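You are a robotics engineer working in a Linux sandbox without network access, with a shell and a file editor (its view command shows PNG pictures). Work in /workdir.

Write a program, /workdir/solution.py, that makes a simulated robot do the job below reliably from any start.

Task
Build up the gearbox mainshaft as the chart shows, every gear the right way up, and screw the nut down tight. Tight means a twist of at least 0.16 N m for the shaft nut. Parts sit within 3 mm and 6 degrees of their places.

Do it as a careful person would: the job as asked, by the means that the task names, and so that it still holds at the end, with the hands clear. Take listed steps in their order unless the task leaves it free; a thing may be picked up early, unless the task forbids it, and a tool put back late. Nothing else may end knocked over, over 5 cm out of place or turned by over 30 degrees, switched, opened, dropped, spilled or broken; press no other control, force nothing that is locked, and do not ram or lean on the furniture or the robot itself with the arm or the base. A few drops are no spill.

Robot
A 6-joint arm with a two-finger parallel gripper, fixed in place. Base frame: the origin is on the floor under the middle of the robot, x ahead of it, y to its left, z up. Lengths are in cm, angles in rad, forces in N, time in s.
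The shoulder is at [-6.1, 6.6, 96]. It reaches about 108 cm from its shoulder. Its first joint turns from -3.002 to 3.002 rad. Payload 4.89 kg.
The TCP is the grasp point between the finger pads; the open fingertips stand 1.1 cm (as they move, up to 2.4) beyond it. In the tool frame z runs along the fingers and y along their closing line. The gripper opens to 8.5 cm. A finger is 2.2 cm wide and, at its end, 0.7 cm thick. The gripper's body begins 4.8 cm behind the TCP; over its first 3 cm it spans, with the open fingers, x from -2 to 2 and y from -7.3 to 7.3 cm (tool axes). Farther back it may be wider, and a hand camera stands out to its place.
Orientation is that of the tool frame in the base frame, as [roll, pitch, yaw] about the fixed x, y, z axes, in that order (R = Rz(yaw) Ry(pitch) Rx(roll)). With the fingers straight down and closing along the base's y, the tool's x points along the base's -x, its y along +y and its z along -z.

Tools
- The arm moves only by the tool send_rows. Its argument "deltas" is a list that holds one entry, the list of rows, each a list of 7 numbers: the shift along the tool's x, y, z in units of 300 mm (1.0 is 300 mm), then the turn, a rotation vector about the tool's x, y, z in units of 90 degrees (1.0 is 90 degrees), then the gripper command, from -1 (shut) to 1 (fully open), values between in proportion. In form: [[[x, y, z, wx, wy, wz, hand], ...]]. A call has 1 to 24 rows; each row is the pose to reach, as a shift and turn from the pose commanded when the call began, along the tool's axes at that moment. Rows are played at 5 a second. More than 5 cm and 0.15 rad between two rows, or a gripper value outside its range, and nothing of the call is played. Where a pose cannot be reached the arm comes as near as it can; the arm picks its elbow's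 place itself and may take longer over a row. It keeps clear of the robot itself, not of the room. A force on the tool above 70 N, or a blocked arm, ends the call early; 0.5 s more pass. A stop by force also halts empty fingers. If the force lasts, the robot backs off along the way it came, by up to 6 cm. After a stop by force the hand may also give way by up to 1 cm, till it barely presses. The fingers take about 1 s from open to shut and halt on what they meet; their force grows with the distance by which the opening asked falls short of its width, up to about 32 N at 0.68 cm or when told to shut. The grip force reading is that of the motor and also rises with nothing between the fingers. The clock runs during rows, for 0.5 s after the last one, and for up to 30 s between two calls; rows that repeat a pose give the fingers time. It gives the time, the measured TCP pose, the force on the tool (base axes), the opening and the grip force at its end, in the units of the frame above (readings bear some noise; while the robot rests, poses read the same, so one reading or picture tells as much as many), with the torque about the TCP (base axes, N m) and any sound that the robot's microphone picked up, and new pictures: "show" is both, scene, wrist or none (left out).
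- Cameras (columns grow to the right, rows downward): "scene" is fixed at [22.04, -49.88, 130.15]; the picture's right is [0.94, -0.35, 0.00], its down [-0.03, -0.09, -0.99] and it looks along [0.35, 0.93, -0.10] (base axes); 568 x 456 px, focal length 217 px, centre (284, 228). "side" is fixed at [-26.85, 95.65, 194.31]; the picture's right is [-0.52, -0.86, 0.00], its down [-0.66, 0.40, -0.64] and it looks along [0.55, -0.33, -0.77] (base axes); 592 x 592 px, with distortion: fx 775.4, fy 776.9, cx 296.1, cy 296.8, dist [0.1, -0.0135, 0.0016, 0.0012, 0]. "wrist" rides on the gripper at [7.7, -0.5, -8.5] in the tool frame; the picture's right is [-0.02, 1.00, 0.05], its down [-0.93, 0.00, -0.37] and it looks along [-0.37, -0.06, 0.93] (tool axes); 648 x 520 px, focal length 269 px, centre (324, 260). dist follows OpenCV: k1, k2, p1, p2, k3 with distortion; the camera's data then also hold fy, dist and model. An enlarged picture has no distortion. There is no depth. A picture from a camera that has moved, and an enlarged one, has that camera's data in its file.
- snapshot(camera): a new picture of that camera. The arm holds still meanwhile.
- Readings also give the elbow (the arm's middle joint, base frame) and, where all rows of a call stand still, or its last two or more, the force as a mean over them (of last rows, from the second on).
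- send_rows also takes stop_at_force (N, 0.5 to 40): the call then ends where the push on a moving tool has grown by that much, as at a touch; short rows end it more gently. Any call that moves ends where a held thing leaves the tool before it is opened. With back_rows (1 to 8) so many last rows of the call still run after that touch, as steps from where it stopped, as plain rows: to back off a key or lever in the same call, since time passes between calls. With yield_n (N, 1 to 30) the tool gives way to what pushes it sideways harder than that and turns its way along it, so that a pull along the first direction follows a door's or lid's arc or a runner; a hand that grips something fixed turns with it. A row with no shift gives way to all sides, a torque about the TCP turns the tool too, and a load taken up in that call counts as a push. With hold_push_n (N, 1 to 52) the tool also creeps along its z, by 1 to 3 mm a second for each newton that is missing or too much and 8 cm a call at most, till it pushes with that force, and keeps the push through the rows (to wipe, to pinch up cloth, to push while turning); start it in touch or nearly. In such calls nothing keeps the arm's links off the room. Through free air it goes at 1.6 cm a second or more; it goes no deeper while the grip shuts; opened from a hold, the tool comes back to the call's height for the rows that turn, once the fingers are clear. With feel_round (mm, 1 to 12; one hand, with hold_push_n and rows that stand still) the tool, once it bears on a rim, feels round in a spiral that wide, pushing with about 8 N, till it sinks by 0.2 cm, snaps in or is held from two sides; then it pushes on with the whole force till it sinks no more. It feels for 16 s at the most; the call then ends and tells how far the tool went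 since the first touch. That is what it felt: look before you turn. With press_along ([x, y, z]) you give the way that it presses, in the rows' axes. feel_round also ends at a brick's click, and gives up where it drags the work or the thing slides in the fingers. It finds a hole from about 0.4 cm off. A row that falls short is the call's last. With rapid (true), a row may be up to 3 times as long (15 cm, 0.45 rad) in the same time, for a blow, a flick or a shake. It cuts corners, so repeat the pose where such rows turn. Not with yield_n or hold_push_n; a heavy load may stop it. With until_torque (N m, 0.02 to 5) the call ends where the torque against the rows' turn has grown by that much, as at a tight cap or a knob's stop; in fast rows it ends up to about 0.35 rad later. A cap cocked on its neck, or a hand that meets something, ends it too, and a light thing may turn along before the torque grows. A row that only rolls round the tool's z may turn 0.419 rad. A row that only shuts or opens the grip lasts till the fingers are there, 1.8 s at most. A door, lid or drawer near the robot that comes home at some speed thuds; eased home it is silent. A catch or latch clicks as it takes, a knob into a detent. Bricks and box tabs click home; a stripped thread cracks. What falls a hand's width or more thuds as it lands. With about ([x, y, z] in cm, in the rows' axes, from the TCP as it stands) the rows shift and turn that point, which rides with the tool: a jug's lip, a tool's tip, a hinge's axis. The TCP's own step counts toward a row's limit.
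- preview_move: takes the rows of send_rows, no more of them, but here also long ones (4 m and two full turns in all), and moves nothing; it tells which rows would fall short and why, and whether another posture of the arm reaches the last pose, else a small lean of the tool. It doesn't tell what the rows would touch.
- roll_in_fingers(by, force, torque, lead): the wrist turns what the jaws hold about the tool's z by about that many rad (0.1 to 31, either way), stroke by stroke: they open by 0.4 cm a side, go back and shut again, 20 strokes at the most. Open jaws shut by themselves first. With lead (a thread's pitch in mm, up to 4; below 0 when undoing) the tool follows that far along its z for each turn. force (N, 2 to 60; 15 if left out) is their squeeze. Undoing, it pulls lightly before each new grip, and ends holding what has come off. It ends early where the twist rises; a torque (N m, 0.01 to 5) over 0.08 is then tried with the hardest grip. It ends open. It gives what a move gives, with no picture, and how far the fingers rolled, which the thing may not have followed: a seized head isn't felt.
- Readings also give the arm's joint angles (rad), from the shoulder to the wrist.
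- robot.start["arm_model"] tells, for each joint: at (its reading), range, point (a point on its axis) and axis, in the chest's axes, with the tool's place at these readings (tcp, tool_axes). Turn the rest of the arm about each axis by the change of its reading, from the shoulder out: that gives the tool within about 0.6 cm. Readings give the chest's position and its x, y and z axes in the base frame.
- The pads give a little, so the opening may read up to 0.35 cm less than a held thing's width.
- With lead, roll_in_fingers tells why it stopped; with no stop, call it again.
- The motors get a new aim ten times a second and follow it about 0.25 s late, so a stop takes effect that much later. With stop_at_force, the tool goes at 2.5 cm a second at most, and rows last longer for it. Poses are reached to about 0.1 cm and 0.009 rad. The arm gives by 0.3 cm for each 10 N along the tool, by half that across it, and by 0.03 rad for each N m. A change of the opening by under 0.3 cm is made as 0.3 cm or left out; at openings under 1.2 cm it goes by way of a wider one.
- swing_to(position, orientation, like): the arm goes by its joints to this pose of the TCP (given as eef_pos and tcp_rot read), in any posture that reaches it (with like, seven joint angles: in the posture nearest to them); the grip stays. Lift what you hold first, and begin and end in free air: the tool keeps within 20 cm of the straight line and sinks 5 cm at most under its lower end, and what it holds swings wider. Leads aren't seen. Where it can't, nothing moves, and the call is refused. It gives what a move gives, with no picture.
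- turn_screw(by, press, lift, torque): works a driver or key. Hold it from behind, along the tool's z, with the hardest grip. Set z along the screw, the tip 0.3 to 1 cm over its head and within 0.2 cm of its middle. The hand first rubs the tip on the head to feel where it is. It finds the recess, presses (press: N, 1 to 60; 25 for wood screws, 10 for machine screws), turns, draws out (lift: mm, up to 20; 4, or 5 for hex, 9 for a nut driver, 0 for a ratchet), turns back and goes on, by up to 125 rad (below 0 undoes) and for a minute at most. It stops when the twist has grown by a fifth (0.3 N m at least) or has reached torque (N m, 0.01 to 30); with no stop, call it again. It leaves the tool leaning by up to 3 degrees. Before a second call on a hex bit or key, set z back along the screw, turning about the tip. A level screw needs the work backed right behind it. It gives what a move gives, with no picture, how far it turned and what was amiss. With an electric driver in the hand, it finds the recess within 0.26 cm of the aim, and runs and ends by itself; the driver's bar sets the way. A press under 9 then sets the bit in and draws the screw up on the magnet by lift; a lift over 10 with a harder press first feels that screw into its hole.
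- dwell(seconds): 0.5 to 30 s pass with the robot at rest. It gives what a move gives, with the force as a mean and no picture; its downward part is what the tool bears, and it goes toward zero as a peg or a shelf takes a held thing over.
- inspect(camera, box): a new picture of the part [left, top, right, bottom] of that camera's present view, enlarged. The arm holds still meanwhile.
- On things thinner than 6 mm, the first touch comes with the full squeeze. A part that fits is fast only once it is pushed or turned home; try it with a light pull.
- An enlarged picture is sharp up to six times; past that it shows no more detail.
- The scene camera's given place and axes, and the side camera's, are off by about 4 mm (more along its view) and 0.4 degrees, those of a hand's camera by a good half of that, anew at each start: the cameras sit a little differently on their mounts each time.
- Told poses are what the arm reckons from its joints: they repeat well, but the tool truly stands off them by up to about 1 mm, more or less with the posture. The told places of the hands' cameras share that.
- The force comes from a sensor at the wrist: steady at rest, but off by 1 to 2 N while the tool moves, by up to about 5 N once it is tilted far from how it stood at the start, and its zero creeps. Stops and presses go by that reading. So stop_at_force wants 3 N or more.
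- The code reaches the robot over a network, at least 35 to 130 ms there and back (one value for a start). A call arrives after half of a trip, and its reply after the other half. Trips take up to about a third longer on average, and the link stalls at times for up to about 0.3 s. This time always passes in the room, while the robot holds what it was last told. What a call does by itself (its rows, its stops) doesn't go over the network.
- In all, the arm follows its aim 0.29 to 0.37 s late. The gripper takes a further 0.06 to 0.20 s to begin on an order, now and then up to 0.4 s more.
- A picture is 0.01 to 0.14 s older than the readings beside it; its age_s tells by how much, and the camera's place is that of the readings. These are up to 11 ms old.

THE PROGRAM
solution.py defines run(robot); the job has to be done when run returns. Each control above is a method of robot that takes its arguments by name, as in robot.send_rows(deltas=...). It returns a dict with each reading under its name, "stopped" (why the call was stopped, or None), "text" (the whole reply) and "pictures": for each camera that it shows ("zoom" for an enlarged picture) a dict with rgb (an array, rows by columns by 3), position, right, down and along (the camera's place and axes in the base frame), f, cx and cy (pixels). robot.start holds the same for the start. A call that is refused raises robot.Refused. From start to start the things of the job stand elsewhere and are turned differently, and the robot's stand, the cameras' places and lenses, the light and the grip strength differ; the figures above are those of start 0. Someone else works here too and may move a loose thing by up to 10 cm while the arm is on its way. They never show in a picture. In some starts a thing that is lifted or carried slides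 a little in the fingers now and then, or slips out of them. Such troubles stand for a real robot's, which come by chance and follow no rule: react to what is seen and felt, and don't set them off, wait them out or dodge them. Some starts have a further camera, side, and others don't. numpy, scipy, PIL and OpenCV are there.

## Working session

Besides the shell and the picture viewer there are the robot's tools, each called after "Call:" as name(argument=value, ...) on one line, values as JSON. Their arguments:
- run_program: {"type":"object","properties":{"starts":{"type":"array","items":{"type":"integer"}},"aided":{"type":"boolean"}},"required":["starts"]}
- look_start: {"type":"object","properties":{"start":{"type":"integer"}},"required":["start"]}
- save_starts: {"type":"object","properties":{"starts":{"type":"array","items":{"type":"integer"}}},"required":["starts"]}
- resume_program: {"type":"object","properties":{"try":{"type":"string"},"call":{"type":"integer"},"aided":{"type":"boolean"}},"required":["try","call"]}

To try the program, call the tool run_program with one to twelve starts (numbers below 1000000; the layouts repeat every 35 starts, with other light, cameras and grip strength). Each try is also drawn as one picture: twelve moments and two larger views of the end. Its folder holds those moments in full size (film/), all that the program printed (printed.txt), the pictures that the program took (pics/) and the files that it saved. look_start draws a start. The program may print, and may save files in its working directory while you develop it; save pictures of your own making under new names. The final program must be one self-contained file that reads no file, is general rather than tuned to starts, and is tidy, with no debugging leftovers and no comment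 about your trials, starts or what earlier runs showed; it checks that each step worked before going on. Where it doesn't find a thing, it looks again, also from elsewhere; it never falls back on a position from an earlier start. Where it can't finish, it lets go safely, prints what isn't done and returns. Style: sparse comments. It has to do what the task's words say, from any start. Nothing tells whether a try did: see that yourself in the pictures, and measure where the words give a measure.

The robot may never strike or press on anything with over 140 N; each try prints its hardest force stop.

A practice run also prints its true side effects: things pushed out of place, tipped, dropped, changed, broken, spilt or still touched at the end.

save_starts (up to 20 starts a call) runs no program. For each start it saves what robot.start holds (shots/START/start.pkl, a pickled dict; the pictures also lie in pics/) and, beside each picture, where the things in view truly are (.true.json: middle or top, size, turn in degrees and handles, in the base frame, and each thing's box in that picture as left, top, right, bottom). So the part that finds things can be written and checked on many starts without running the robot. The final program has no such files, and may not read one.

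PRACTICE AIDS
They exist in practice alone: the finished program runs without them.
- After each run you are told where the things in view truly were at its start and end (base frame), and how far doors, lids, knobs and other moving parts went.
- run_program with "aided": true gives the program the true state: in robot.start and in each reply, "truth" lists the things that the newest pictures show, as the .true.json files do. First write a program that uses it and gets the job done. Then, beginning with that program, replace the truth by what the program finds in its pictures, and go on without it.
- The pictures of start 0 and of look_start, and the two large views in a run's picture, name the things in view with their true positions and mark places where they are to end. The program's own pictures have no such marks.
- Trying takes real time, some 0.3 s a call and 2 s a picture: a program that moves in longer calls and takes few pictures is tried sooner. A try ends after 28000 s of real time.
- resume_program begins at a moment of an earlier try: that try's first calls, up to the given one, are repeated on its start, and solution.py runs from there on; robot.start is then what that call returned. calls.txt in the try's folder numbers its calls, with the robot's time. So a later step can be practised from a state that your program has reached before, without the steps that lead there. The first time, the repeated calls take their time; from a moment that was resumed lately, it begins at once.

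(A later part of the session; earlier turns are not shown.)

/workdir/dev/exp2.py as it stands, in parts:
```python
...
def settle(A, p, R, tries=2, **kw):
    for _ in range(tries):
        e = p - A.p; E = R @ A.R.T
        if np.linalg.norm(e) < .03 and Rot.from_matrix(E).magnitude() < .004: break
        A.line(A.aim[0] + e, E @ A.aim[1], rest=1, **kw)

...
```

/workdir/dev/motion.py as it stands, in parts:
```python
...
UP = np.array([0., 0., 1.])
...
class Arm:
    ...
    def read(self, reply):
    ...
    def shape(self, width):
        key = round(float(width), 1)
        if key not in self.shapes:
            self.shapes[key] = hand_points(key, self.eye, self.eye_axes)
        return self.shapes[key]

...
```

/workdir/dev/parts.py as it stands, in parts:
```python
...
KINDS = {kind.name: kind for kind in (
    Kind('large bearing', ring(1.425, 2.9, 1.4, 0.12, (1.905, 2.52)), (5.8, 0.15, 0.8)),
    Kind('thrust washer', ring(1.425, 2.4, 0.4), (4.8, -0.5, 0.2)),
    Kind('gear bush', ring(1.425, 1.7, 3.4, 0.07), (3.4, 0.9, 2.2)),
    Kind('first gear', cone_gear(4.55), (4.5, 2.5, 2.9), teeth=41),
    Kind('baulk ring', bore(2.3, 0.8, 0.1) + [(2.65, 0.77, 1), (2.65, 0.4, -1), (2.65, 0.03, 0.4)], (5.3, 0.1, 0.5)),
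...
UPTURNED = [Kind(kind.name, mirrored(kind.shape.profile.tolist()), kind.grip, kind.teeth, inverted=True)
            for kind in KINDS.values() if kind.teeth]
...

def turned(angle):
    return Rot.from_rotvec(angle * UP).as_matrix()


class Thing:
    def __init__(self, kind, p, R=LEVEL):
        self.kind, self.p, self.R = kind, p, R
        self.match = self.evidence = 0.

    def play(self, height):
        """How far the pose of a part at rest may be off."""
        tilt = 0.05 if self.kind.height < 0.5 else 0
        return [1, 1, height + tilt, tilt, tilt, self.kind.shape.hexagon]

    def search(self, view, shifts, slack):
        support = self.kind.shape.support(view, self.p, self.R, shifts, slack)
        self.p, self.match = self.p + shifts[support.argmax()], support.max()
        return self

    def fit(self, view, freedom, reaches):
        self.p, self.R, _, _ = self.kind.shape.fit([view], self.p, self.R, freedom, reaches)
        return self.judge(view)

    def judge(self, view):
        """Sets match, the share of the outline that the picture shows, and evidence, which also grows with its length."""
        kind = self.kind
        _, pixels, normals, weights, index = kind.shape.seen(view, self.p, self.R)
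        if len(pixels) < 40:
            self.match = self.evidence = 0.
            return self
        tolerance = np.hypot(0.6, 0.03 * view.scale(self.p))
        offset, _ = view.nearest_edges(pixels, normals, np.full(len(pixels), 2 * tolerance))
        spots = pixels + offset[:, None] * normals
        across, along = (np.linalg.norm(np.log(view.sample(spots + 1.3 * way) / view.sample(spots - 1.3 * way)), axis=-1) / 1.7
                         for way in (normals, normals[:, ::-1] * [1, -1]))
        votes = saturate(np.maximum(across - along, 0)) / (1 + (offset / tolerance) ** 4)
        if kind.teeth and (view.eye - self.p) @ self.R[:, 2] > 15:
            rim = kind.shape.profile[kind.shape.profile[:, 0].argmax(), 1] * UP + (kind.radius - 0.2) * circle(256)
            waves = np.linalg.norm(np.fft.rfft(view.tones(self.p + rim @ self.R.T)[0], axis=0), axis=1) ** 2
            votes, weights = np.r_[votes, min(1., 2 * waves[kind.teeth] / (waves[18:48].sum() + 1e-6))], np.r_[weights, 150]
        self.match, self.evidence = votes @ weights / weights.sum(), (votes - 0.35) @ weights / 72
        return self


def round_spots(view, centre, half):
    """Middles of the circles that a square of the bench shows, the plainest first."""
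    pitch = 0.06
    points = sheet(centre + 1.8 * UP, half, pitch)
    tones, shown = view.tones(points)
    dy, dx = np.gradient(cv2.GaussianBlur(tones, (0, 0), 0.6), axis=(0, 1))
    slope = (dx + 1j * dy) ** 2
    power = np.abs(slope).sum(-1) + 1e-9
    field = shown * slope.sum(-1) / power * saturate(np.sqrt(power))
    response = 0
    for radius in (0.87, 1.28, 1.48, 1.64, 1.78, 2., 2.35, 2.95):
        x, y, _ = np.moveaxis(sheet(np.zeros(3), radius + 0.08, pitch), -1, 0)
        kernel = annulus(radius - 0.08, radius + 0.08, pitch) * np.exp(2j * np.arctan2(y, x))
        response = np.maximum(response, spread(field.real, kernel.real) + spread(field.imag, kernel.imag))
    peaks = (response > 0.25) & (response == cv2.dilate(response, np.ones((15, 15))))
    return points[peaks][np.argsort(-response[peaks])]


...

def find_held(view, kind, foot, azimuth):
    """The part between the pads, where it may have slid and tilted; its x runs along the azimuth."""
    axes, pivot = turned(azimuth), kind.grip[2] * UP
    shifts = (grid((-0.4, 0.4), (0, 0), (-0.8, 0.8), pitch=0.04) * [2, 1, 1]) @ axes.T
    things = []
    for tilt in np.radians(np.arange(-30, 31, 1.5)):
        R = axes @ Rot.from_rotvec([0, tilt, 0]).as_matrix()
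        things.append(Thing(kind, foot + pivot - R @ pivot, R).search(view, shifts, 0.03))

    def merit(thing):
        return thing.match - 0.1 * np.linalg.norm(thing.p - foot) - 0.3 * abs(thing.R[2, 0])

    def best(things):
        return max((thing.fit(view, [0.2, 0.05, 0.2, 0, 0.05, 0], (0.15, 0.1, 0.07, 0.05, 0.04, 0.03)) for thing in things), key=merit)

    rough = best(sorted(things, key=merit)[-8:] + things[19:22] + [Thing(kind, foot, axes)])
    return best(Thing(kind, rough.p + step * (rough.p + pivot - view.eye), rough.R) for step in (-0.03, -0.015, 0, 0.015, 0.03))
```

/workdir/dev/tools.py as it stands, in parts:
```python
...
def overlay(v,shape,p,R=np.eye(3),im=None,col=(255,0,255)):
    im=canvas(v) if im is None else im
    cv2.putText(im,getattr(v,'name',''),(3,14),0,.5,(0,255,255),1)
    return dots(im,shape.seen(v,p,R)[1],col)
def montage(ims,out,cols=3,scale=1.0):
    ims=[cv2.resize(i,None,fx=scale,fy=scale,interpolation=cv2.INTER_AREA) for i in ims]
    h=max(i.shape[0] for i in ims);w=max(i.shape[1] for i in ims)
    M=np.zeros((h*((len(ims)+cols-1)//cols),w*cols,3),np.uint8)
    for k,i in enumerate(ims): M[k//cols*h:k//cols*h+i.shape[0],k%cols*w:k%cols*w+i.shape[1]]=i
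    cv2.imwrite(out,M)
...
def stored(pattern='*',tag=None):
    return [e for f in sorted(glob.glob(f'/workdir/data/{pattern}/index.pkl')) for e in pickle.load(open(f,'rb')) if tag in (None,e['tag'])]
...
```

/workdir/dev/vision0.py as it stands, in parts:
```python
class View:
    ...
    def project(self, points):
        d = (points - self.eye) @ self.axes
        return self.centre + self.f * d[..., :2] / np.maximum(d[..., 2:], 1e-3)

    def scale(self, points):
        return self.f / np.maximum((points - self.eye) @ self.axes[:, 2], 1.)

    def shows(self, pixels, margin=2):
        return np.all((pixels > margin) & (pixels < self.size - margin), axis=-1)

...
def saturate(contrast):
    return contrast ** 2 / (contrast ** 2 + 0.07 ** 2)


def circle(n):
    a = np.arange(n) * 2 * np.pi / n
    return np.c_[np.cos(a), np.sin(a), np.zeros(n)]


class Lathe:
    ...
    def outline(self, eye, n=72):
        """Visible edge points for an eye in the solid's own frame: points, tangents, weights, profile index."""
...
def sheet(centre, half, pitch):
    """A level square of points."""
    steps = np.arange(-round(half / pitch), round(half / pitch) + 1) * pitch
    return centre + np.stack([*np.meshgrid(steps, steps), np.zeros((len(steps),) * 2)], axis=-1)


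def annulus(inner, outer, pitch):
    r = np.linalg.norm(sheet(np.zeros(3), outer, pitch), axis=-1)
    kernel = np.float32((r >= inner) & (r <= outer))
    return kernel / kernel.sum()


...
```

View /tmp/m.png

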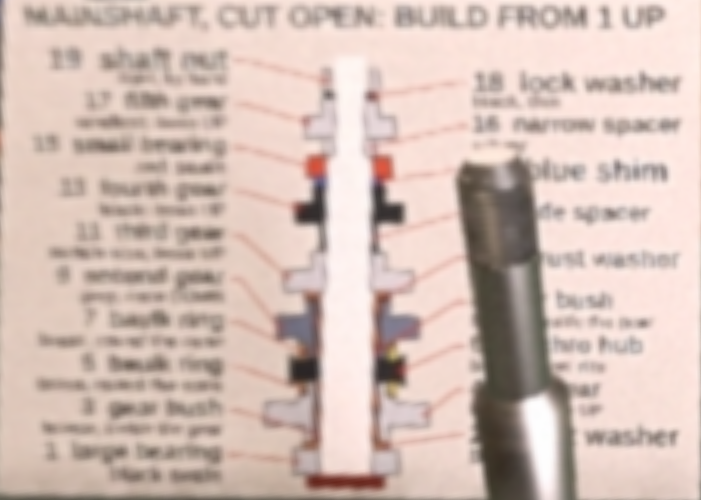

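```bash
cd /workdir; python3 - <<'E'
s=open('dev/parts.py').read()
s=s.replace('''    def play(self, height):
        """How far''','''    @property
    def middle(self):
        return self.p + self.R[:, 2] * self.kind.height / 2

    def play(self, height):
        """How far''')
s=s.replace('''def turned(angle):
    return Rot.from_rotvec(angle * UP).as_matrix()
''','''def turned(angle, tilt=0.):
    return Rot.from_euler('yz', [tilt, angle]).as_matrix()
''')
s=s.replace("R = axes @ Rot.from_rotvec([0, tilt, 0]).as_matrix()","R = turned(azimuth, tilt)")
s=s.replace('''def round_spots(view, centre, half):
    """Middles of the circles that a square of the bench shows, the plainest first."""
    pitch = 0.06
    points = sheet(centre + 1.8 * UP, half, pitch)
    tones, shown = view.tones(points)
    dy, dx = np.gradient(cv2.GaussianBlur(tones, (0, 0), 0.6), axis=(0, 1))
    slope = (dx + 1j * dy) ** 2
    power = np.abs(slope).sum(-1) + 1e-9
    field = shown * slope.sum(-1) / power * saturate(np.sqrt(power))
    response = 0
''','''def edge_field(view, points):
    """The edges over a sheet of points, as complex numbers of twice their normal's angle."""
    tones, shown = view.tones(points)
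    dy, dx = np.gradient(cv2.GaussianBlur(tones, (0, 0), 0.6), axis=(0, 1))
    slope = (dx + 1j * dy) ** 2
    power = np.abs(slope).sum(-1) + 1e-9
    return shown * slope.sum(-1) / power * saturate(np.sqrt(power))


def round_spots(view, centre, half):
    """Middles of the circles that a square of the bench shows, the plainest first."""
    pitch = 0.06
    points = sheet(centre + 1.8 * UP, half, pitch)
    field, response = edge_field(view, points), 0
''')
s=s.replace('''def find_held(''','''def tumbled(view, name, centres, half):
    """Poses, at any tilt and the likeliest first, that the named part may have in squares round the centres."""
    pitch, margin, found = 0.18, 40, []
    for centre in centres:
        level = centre + 1.5 * UP
        size = 2 * round(half / pitch) + 1
        field = edge_field(view, sheet(level, (size // 2 + margin) * pitch, pitch / 3))
        maps = np.float32([cv2.dilate(np.maximum((field * 1j ** (-k / 2)).real, 0), annulus(0, 2.3, 1).astype(bool).view(np.uint8))
                           for k in range(8)])[:, ::3, ::3]
        windows = np.lib.stride_tricks.sliding_window_view(maps - 0.5 * np.roll(maps, 4, axis=0), (size, size), axis=(1, 2))
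        things, scores = [], []
        for kind, R in itertools.product([kind for kind in (*KINDS.values(), *UPTURNED) if kind.name == name], STANCES):
            p = centre + (kind.radius * abs(R[2, 0]) + kind.height / 2 * R[2, 2]) * UP - kind.height / 2 * R[:, 2]
            points, tangents, weights, _ = kind.shape.outline((view.eye - p) @ R, 36)
            rays = p - view.eye + np.array([points, points + 0.01 * tangents]) @ R.T
            spots = (rays / rays[..., 2:] * (level - view.eye)[2] + view.eye - level) @ [1, 1j, 0] / pitch
            bins = np.int32(np.round(np.angle((spots[1] - spots[0]) * 1j) * 8 / np.pi)) % 8
            rows, columns = np.int32(np.clip(np.round([spots[0].imag, spots[0].real]) + margin, 0, 2 * margin))
            things.append((kind, p, R))
            scores.append(np.tensordot(np.float32(weights), windows[bins, rows, columns], 1) / (weights.sum() + 20))
        scores = np.array(scores)
        best = scores.max(0)
        for row, column in np.argwhere(best == cv2.dilate(best, np.ones((9, 9)))):
            near = np.s_[max(row - 3, 0):row + 4, max(column - 3, 0):column + 4]
            shifts, local = sheet(np.zeros(3), size // 2 * pitch, pitch)[near].reshape(-1, 3), scores[(..., *near)].reshape(len(things), -1)
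            found.append((best[row, column], [Thing(things[k][0], things[k][1] + shifts[local[k].argmax()], things[k][2])
                                              for k in np.argsort(-local.max(1))[:6]]))
    things = [thing for _, group in sorted(found, key=lambda peak: -peak[0])[:2 + len(centres)] for thing in group]
    things = [thing.fit(view, [0.4, 0.4, 0.6, 0.2, 0.2, thing.kind.shape.hexagon], (0.25, 0.18, 0.12, 0.08, 0.05)) for thing in things]
    return sorted(things, key=lambda thing: -thing.evidence)


def find_held(''')
s=s.replace('''class Thing:''','''STANCES = [turned(angle, tilt) for tilt in np.linspace(0, np.pi / 2, 8)
           for angle in np.linspace(0, 2 * np.pi, int(28 * np.sin(tilt)) + 1, endpoint=False)]


class Thing:''')
open('dev/parts.py','w').write(s)
E
cat > dev/t_tum.py <<'E'
for f in ('motion','vision0','parts','tools'): exec(open(f'/workdir/dev/{f}.py').read())
from multiprocessing import Pool
cv2.setNumThreads(1)
E=stored('013*'); C=[]
for i,e in enumerate(E[:-2]):
    if e['tag']=='scan' and E[i+1]['tag']==E[i+2]['tag']=='close': C.append(E[i:i+3])
def work(k):
    s,a,b=C[k]; n,centre,T,known,S=s['data']; c=a['data'][1]
    tt=min((t for t in a['data'][2]+T if t['name']==n),key=lambda t:np.linalg.norm(t['centre']-c),default={'tilt':-1})['tilt']
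    v=EV(s); v.shaft=S; t0=time.time()
    if np.abs(c-centre).max()>19 or not v.shows(v.project(c)): return None
    L=tumbled(v,n,sheet(centre,14,14).reshape(-1,3),7)
    off=lambda t:np.linalg.norm(v.project(t.middle)-v.project(c))/v.scale(c)
    L=[t for t in L if not any(m==n and np.hypot(*(p-t.p)[:2])<1.5 for m,p,R in known)]
    good=[t for t in L if off(t)<1]; bad=[t for t in L if off(t)>1]
    f=lambda L:'m %.2f e %5.2f t %2.0f%s'%(L[0].match,L[0].evidence,np.degrees(np.arccos(min(1,L[0].R[2,2]))),' ^'[L[0].kind.inverted]) if L else '-'*21
    near=min(((np.hypot(*(p-bad[0].middle)[:2]),m) for m,p,R in known),default=(0,''))
    return '%2d %-14s t%3d | %s | %s %.1f %s %.0fs'%(k,n,tt,f(good),f(bad),*near,time.time()-t0)
if __name__=='__main__':
    for r in Pool(4).map(work,range(len(C))):
        if r: print(r)
E
nproc; OMP_NUM_THREADS=1 python3 dev/t_tum.py
```

```text
2
 0 small bearing  t  0 | --------------------- | m 0.69 e  1.48 t 71  16.1 narrow spacer 9s
 1 thrust washer  t 23 | m 0.66 e  0.97 t 23  | m 0.67 e  1.01 t  2  1.5 thrust washer 7s
 2 third gear     t  0 | m 0.79 e  2.29 t  1  | m 0.51 e  0.84 t  0  0.0 fourth gear 9s
 3 first gear     t  4 | m 0.32 e -0.13 t  3  | m 0.66 e  1.00 t 51  4.8 gear bush 14s
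 4 synchro hub    t 16 | m 0.52 e  0.85 t 15  | m 0.36 e  0.03 t 40  5.0 gear bush 9s
 5 blue shim      t  7 | m 0.67 e  0.97 t  7  | m 0.60 e  0.56 t 62  17.3 thrust washer 7s
 6 baulk ring     t168 | m 0.73 e  1.11 t 12  | m 0.37 e  0.05 t  3  1.2 large bearing 6s
 7 gear bush      t124 | m 0.40 e  0.10 t 70  | m 0.66 e  0.41 t 74  6.5 wide spacer 8s
 9 fourth gear    t 13 | m 0.75 e  2.08 t 12  | m 0.53 e  0.47 t 67^ 8.6 narrow spacer 9s
10 narrow spacer  t180 | m 0.62 e  0.88 t  2  | m 0.59 e  0.45 t 83  7.9 second gear 7s
12 thrust washer  t 22 | m 0.53 e  0.54 t 19  | m 0.74 e  0.80 t 50  12.1 synchro hub 7s
13 baulk ring     t  0 | m 0.67 e  0.94 t  0  | m 0.60 e  0.40 t 94  15.4 fifth gear 6s
14 fifth gear     t -1 | m 0.77 e  2.20 t 33  | m 0.81 e  0.65 t 50^ 24.3 synchro hub 9s
15 synchro hub    t  0 | m 0.60 e  1.30 t  0  | m 0.69 e  0.66 t 90  32.2 first gear 10s
16 baulk ring     t 20 | m 0.52 e  0.52 t 79  | m 0.39 e  0.06 t 65  3.0 thrust washer 6s
17 large bearing  t  0 | m 0.74 e  2.07 t  1  | m 0.96 e  1.73 t 90  17.2 first gear 8s
18 wide spacer    t180 | m 0.50 e  0.51 t  6  | m 0.51 e  0.54 t 31  15.6 first gear 7s
19 baulk ring     t 10 | m 0.68 e  0.96 t 10  | m 0.59 e  0.38 t 84  9.6 gear bush 6s
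20 synchro hub    t180 | m 0.61 e  1.31 t  1  | m 0.46 e  0.25 t 78  23.1 small bearing 11s
21 narrow spacer  t  0 | m 0.69 e  1.10 t  1  | m 0.44 e  0.30 t 66  15.7 fourth gear 7s
22 fourth gear    t  0 | m 0.74 e  2.08 t  0  | m 0.74 e  0.50 t 71^ 26.1 first gear 10s
23 blue shim      t180 | m 0.67 e  0.97 t  3  | m 0.83 e  0.99 t 77  21.1 small bearing 6s
24 baulk ring     t174 | m 0.67 e  0.95 t  6  | m 0.48 e  0.29 t 91  7.3 gear bush 6s
25 small bearing  t  0 | m 0.81 e  2.42 t  0  | m 0.78 e  1.92 t 63  20.1 thrust washer 9s
27 first gear     t  0 | m 0.32 e -0.16 t 12  | m 0.47 e  0.29 t 74  6.9 fifth gear 13s
28 fourth gear    t180 | m 0.82 e  1.76 t  1^ | m 0.67 e  1.22 t  1^ 0.2 third gear 4s
29 baulk ring     t  0 | m 0.71 e  1.05 t  0  | m 0.63 e  0.45 t 75  11.4 fourth gear 3s
31 large bearing  t  0 | m 0.76 e  2.21 t  0  | m 0.48 e  0.26 t 53  11.2 fourth gear 6s
32 second gear    t  0 | m 0.36 e  0.05 t 13^ | m 0.66 e  1.01 t 64^ 4.0 baulk ring 6s
```

```bash
cd /workdir; python3 - <<'E'
s=open('dev/parts.py').read()
a=s.index("    things = [thing for _, group in sorted(found"); b=s.index('def find_held(')
s=s[:a]+'''    things = [thing.settle(view) for _, group in sorted(found, key=lambda peak: -peak[0])[:2 + len(centres)] for thing in group]
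    return sorted(things, key=lambda thing: -thing.evidence)


def locate(views, name, spot):
    """The named part near a spot, in the pose that two views agree on best."""
    things = []
    for first, second in (views, views[::-1]):
        for rough in tumbled(first, name, [spot], 2)[:6]:
            along = np.linspace(-0.1, 0.04, 57)[:, None] * (rough.p - first.eye)
            rough.search(second, along, 0.05)
            p, R, _, _ = rough.kind.shape.fit(views, rough.p, rough.R, rough.play(0.5, 0.15), (0.12, 0.1, 0.08, 0.06, 0.05, 0.04))
            things.append(min((Thing(rough.kind, p, R).judge(view) for view in views), key=lambda thing: thing.evidence))
    return max(things, key=lambda thing: thing.evidence)


'''+s[b:]
s=s.replace('''    def play(self, height):
        """How far the pose of a part at rest may be off."""
        tilt = 0.05 if self.kind.height < 0.5 else 0
''','''    def play(self, height, tilt=0.):
        """How far the pose of a part at rest may be off."""
        tilt = max(tilt, 0.05 * (self.kind.height < 0.5))
''')
s=s.replace('''    def judge(self, view):''','''    def settle(self, view):
        """Refines a rough pose whose tilt is in doubt too."""
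        kind, best, shifts = self.kind, self, sheet(np.zeros(3), 0.24, 0.08).reshape(-1, 3) @ view.axes.T
        for step in (0.12, 0.06):
            frames = [best.R @ Rot.from_rotvec(step * way).as_matrix() for way in (0 * UP, *circle(6))]
            frames += [best.R @ turned(angle) for angle in np.radians([15, 30, 45]) if kind.shape.hexagon]
            best = max((Thing(kind, best.middle - R[:, 2] * kind.height / 2, R).search(view, shifts, 0.06) for R in frames), key=lambda thing: thing.match)
        return best.fit(view, best.play(0.6, 0.15), (0.16, 0.12, 0.08, 0.05))

    def judge(self, view):''')
open('dev/parts.py','w').write(s)
E
cat > dev/t_loc.py <<'E'
for f in ('motion','vision0','parts','tools'): exec(open(f'/workdir/dev/{f}.py').read())
from multiprocessing import Pool
cv2.setNumThreads(1)
E=stored('013*'); C=[]
for i,e in enumerate(E[:-2]):
    if e['tag']=='scan' and E[i+1]['tag']==E[i+2]['tag']=='close': C.append(E[i:i+3])
def work(k):
    s,a,b=C[k]; n,centre,T,known,S=s['data']; c=a['data'][1]
    tt=min((t for t in a['data'][2]+T if t['name']==n),key=lambda t:np.linalg.norm(t['centre']-c),default={'tilt':-1})['tilt']
    vs=[EV(a),EV(b)]; t0=time.time()
    for v in vs: v.shaft=S
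    spot=np.r_[c[:2]+[.4,-.3],S[2]]
    t=locate(vs,n,spot); dt=time.time()-t0
    f=lambda t:'m %.2f e %5.2f t %2.0f%s'%(t.match,t.evidence,np.degrees(np.arccos(min(1,t.R[2,2]))),' ^'[t.kind.inverted])
    other=[m for m in KINDS if m!=n][(k*7)%15]; o=locate(vs,other,spot)
    return '%2d %-14s t%3d | %s %s %.0fs| %s %s'%(k,n,tt,f(t),t.middle-c,dt,f(o),other),[overlay(v,t.kind.shape,t.p,t.R) for v in vs]
if __name__=='__main__':
    ims=[]
    for r,im in Pool(2).map(work,[int(a) for a in sys.argv[1:]] or range(len(C))): print(r); ims+=im
    if sys.argv[1:]: montage(ims,'/tmp/m.png',4,.6)
E
OMP_NUM_THREADS=1 python3 dev/t_loc.py
```

```text
 0 small bearing  t  0 | m 0.64 e  1.53 t  2  [-0.16  0.01  0.  ] 2s| m 0.25 e -0.54 t  8  large bearing
 1 thrust washer  t 23 | m 0.68 e  1.02 t 23  [-0.16  0.08  0.03] 2s| m 0.31 e -0.14 t 34  wide spacer
 2 third gear     t  0 | m 0.87 e  2.73 t  0  [-0.18  0.09  0.02] 2s| m 0.18 e -0.14 t 78  shaft nut
 3 first gear     t  4 | m 0.84 e  2.62 t  5  [-0.07  0.14  0.06] 2s| m 0.19 e -0.30 t 78  third gear
 4 synchro hub    t 16 | m 0.72 e  1.90 t 15  [-0.07  0.1  -0.02] 3s| m 0.34 e -0.02 t 80  lock washer
 5 blue shim      t  7 | m 0.58 e  0.72 t  6  [-0.19  0.02  0.01] 2s| m 0.13 e -0.64 t 88  synchro hub
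 6 baulk ring     t168 | m 0.69 e  1.00 t 12  [-0.07  0.06  0.09] 2s| m 0.27 e -0.14 t 83  fifth gear
 7 gear bush      t124 | m 0.77 e  1.30 t 56  [-0.12  0.14 -0.09] 2s| m 0.14 e -0.42 t 78  synchro hub
 8 gear bush      t  0 | m 0.56 e  0.74 t  0  [-0.14  0.03 -0.03] 2s| m 0.22 e -0.25 t 90  narrow spacer
 9 fourth gear    t 13 | m 0.51 e  0.83 t 18  [-0.08  0.23 -0.01] 2s| m 0.14 e -0.61 t 96^ first gear
10 narrow spacer  t180 | m 0.71 e  1.15 t  1  [ 0.06 -0.06 -0.08] 2s| m 0.30 e -0.15 t 22  blue shim
11 gear bush      t  0 | m 0.75 e  1.40 t  0  [ 0.06 -0.1  -0.13] 1s| m 0.09 e -0.79 t 91^ first gear
12 thrust washer  t 22 | m 0.79 e  1.35 t 22  [ 0.07 -0.1  -0.16] 2s| m 0.45 e  0.17 t 77  blue shim
13 baulk ring     t  0 | m 0.77 e  1.24 t  1  [ 0.09 -0.13 -0.13] 1s| m 0.31 e -0.13 t 15  thrust washer
14 fifth gear     t -1 | m 0.54 e  0.96 t 33  [ 0.09 -0.08 -0.13] 2s| m 0.33 e -0.04 t 78  wide spacer
15 synchro hub    t  0 | m 0.88 e  2.71 t  0  [ 0.08 -0.04 -0.14] 4s| m 0.45 e  0.54 t  1  large bearing
16 baulk ring     t 20 | m 0.78 e  1.27 t 20  [ 0.1  -0.05 -0.15] 2s| m 0.26 e -0.27 t 49  wide spacer
17 large bearing  t  0 | m 0.74 e  2.10 t  1  [ 0.04 -0.04 -0.11] 3s| m 0.43 e  0.19 t 69  shaft nut
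18 wide spacer    t180 | m 0.77 e  1.43 t  0  [-0.02 -0.05 -0.05] 1s| m 0.08 e -0.87 t 89^ second gear
19 baulk ring     t 10 | m 0.72 e  1.10 t 11  [-0.02  0.09 -0.  ] 2s| m 0.34 e -0.02 t 78  lock washer
20 synchro hub    t180 | m 0.75 e  2.07 t  0  [-0.07  0.08 -0.04] 3s| m 0.20 e -0.77 t 72^ second gear
21 narrow spacer  t  0 | m 0.66 e  0.98 t  1  [-0.02  0.06 -0.04] 2s| m 0.21 e -0.24 t 97  fifth gear
22 fourth gear    t  0 | m 0.52 e  0.91 t  0  [-0.09  0.04  0.03] 2s| m 0.41 e  0.09 t 71  baulk ring
23 blue shim      t180 | m 0.78 e  1.33 t  1  [ 0.01  0.01 -0.05] 1s| m 0.30 e -0.17 t 16  narrow spacer
24 baulk ring     t174 | m 0.76 e  1.21 t  6  [-0.04  0.04 -0.06] 1s| m 0.26 e -0.21 t 71  first gear
25 small bearing  t  0 | m 0.77 e  2.23 t  1  [-0.01  0.02 -0.02] 2s| m 0.61 e  0.80 t  3  blue shim
26 wide spacer    t154 | m 0.78 e  1.45 t 26  [-0.01  0.05 -0.02] 2s| m 0.26 e -0.34 t 22  gear bush
27 first gear     t  0 | m 0.88 e  2.85 t  0  [-0.07  0.   -0.07] 2s| m 0.28 e -0.21 t 48  blue shim
28 fourth gear    t180 | m 0.80 e  1.70 t  1^ [-0.06 -0.04 -0.02] 2s| m 0.25 e -0.32 t 17  thrust washer
29 baulk ring     t  0 | m 0.80 e  1.32 t  0  [ 0.03  0.14 -0.08] 2s| m 0.20 e -0.12 t 80^ fourth gear
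30 blue shim      t180 | m 0.67 e  0.98 t  3  [-0.01  0.06 -0.05] 1s| m 0.15 e -1.06 t 25  large bearing
31 large bearing  t  0 | m 0.60 e  1.35 t  1  [ 0.04  0.04 -0.07] 2s| m 0.37 e  0.08 t  9  wide spacer
32 second gear    t  0 | m 0.73 e  2.01 t  0  [ 0.02  0.08 -0.02] 2s| m 0.25 e -0.08 t 73  shaft nut
```

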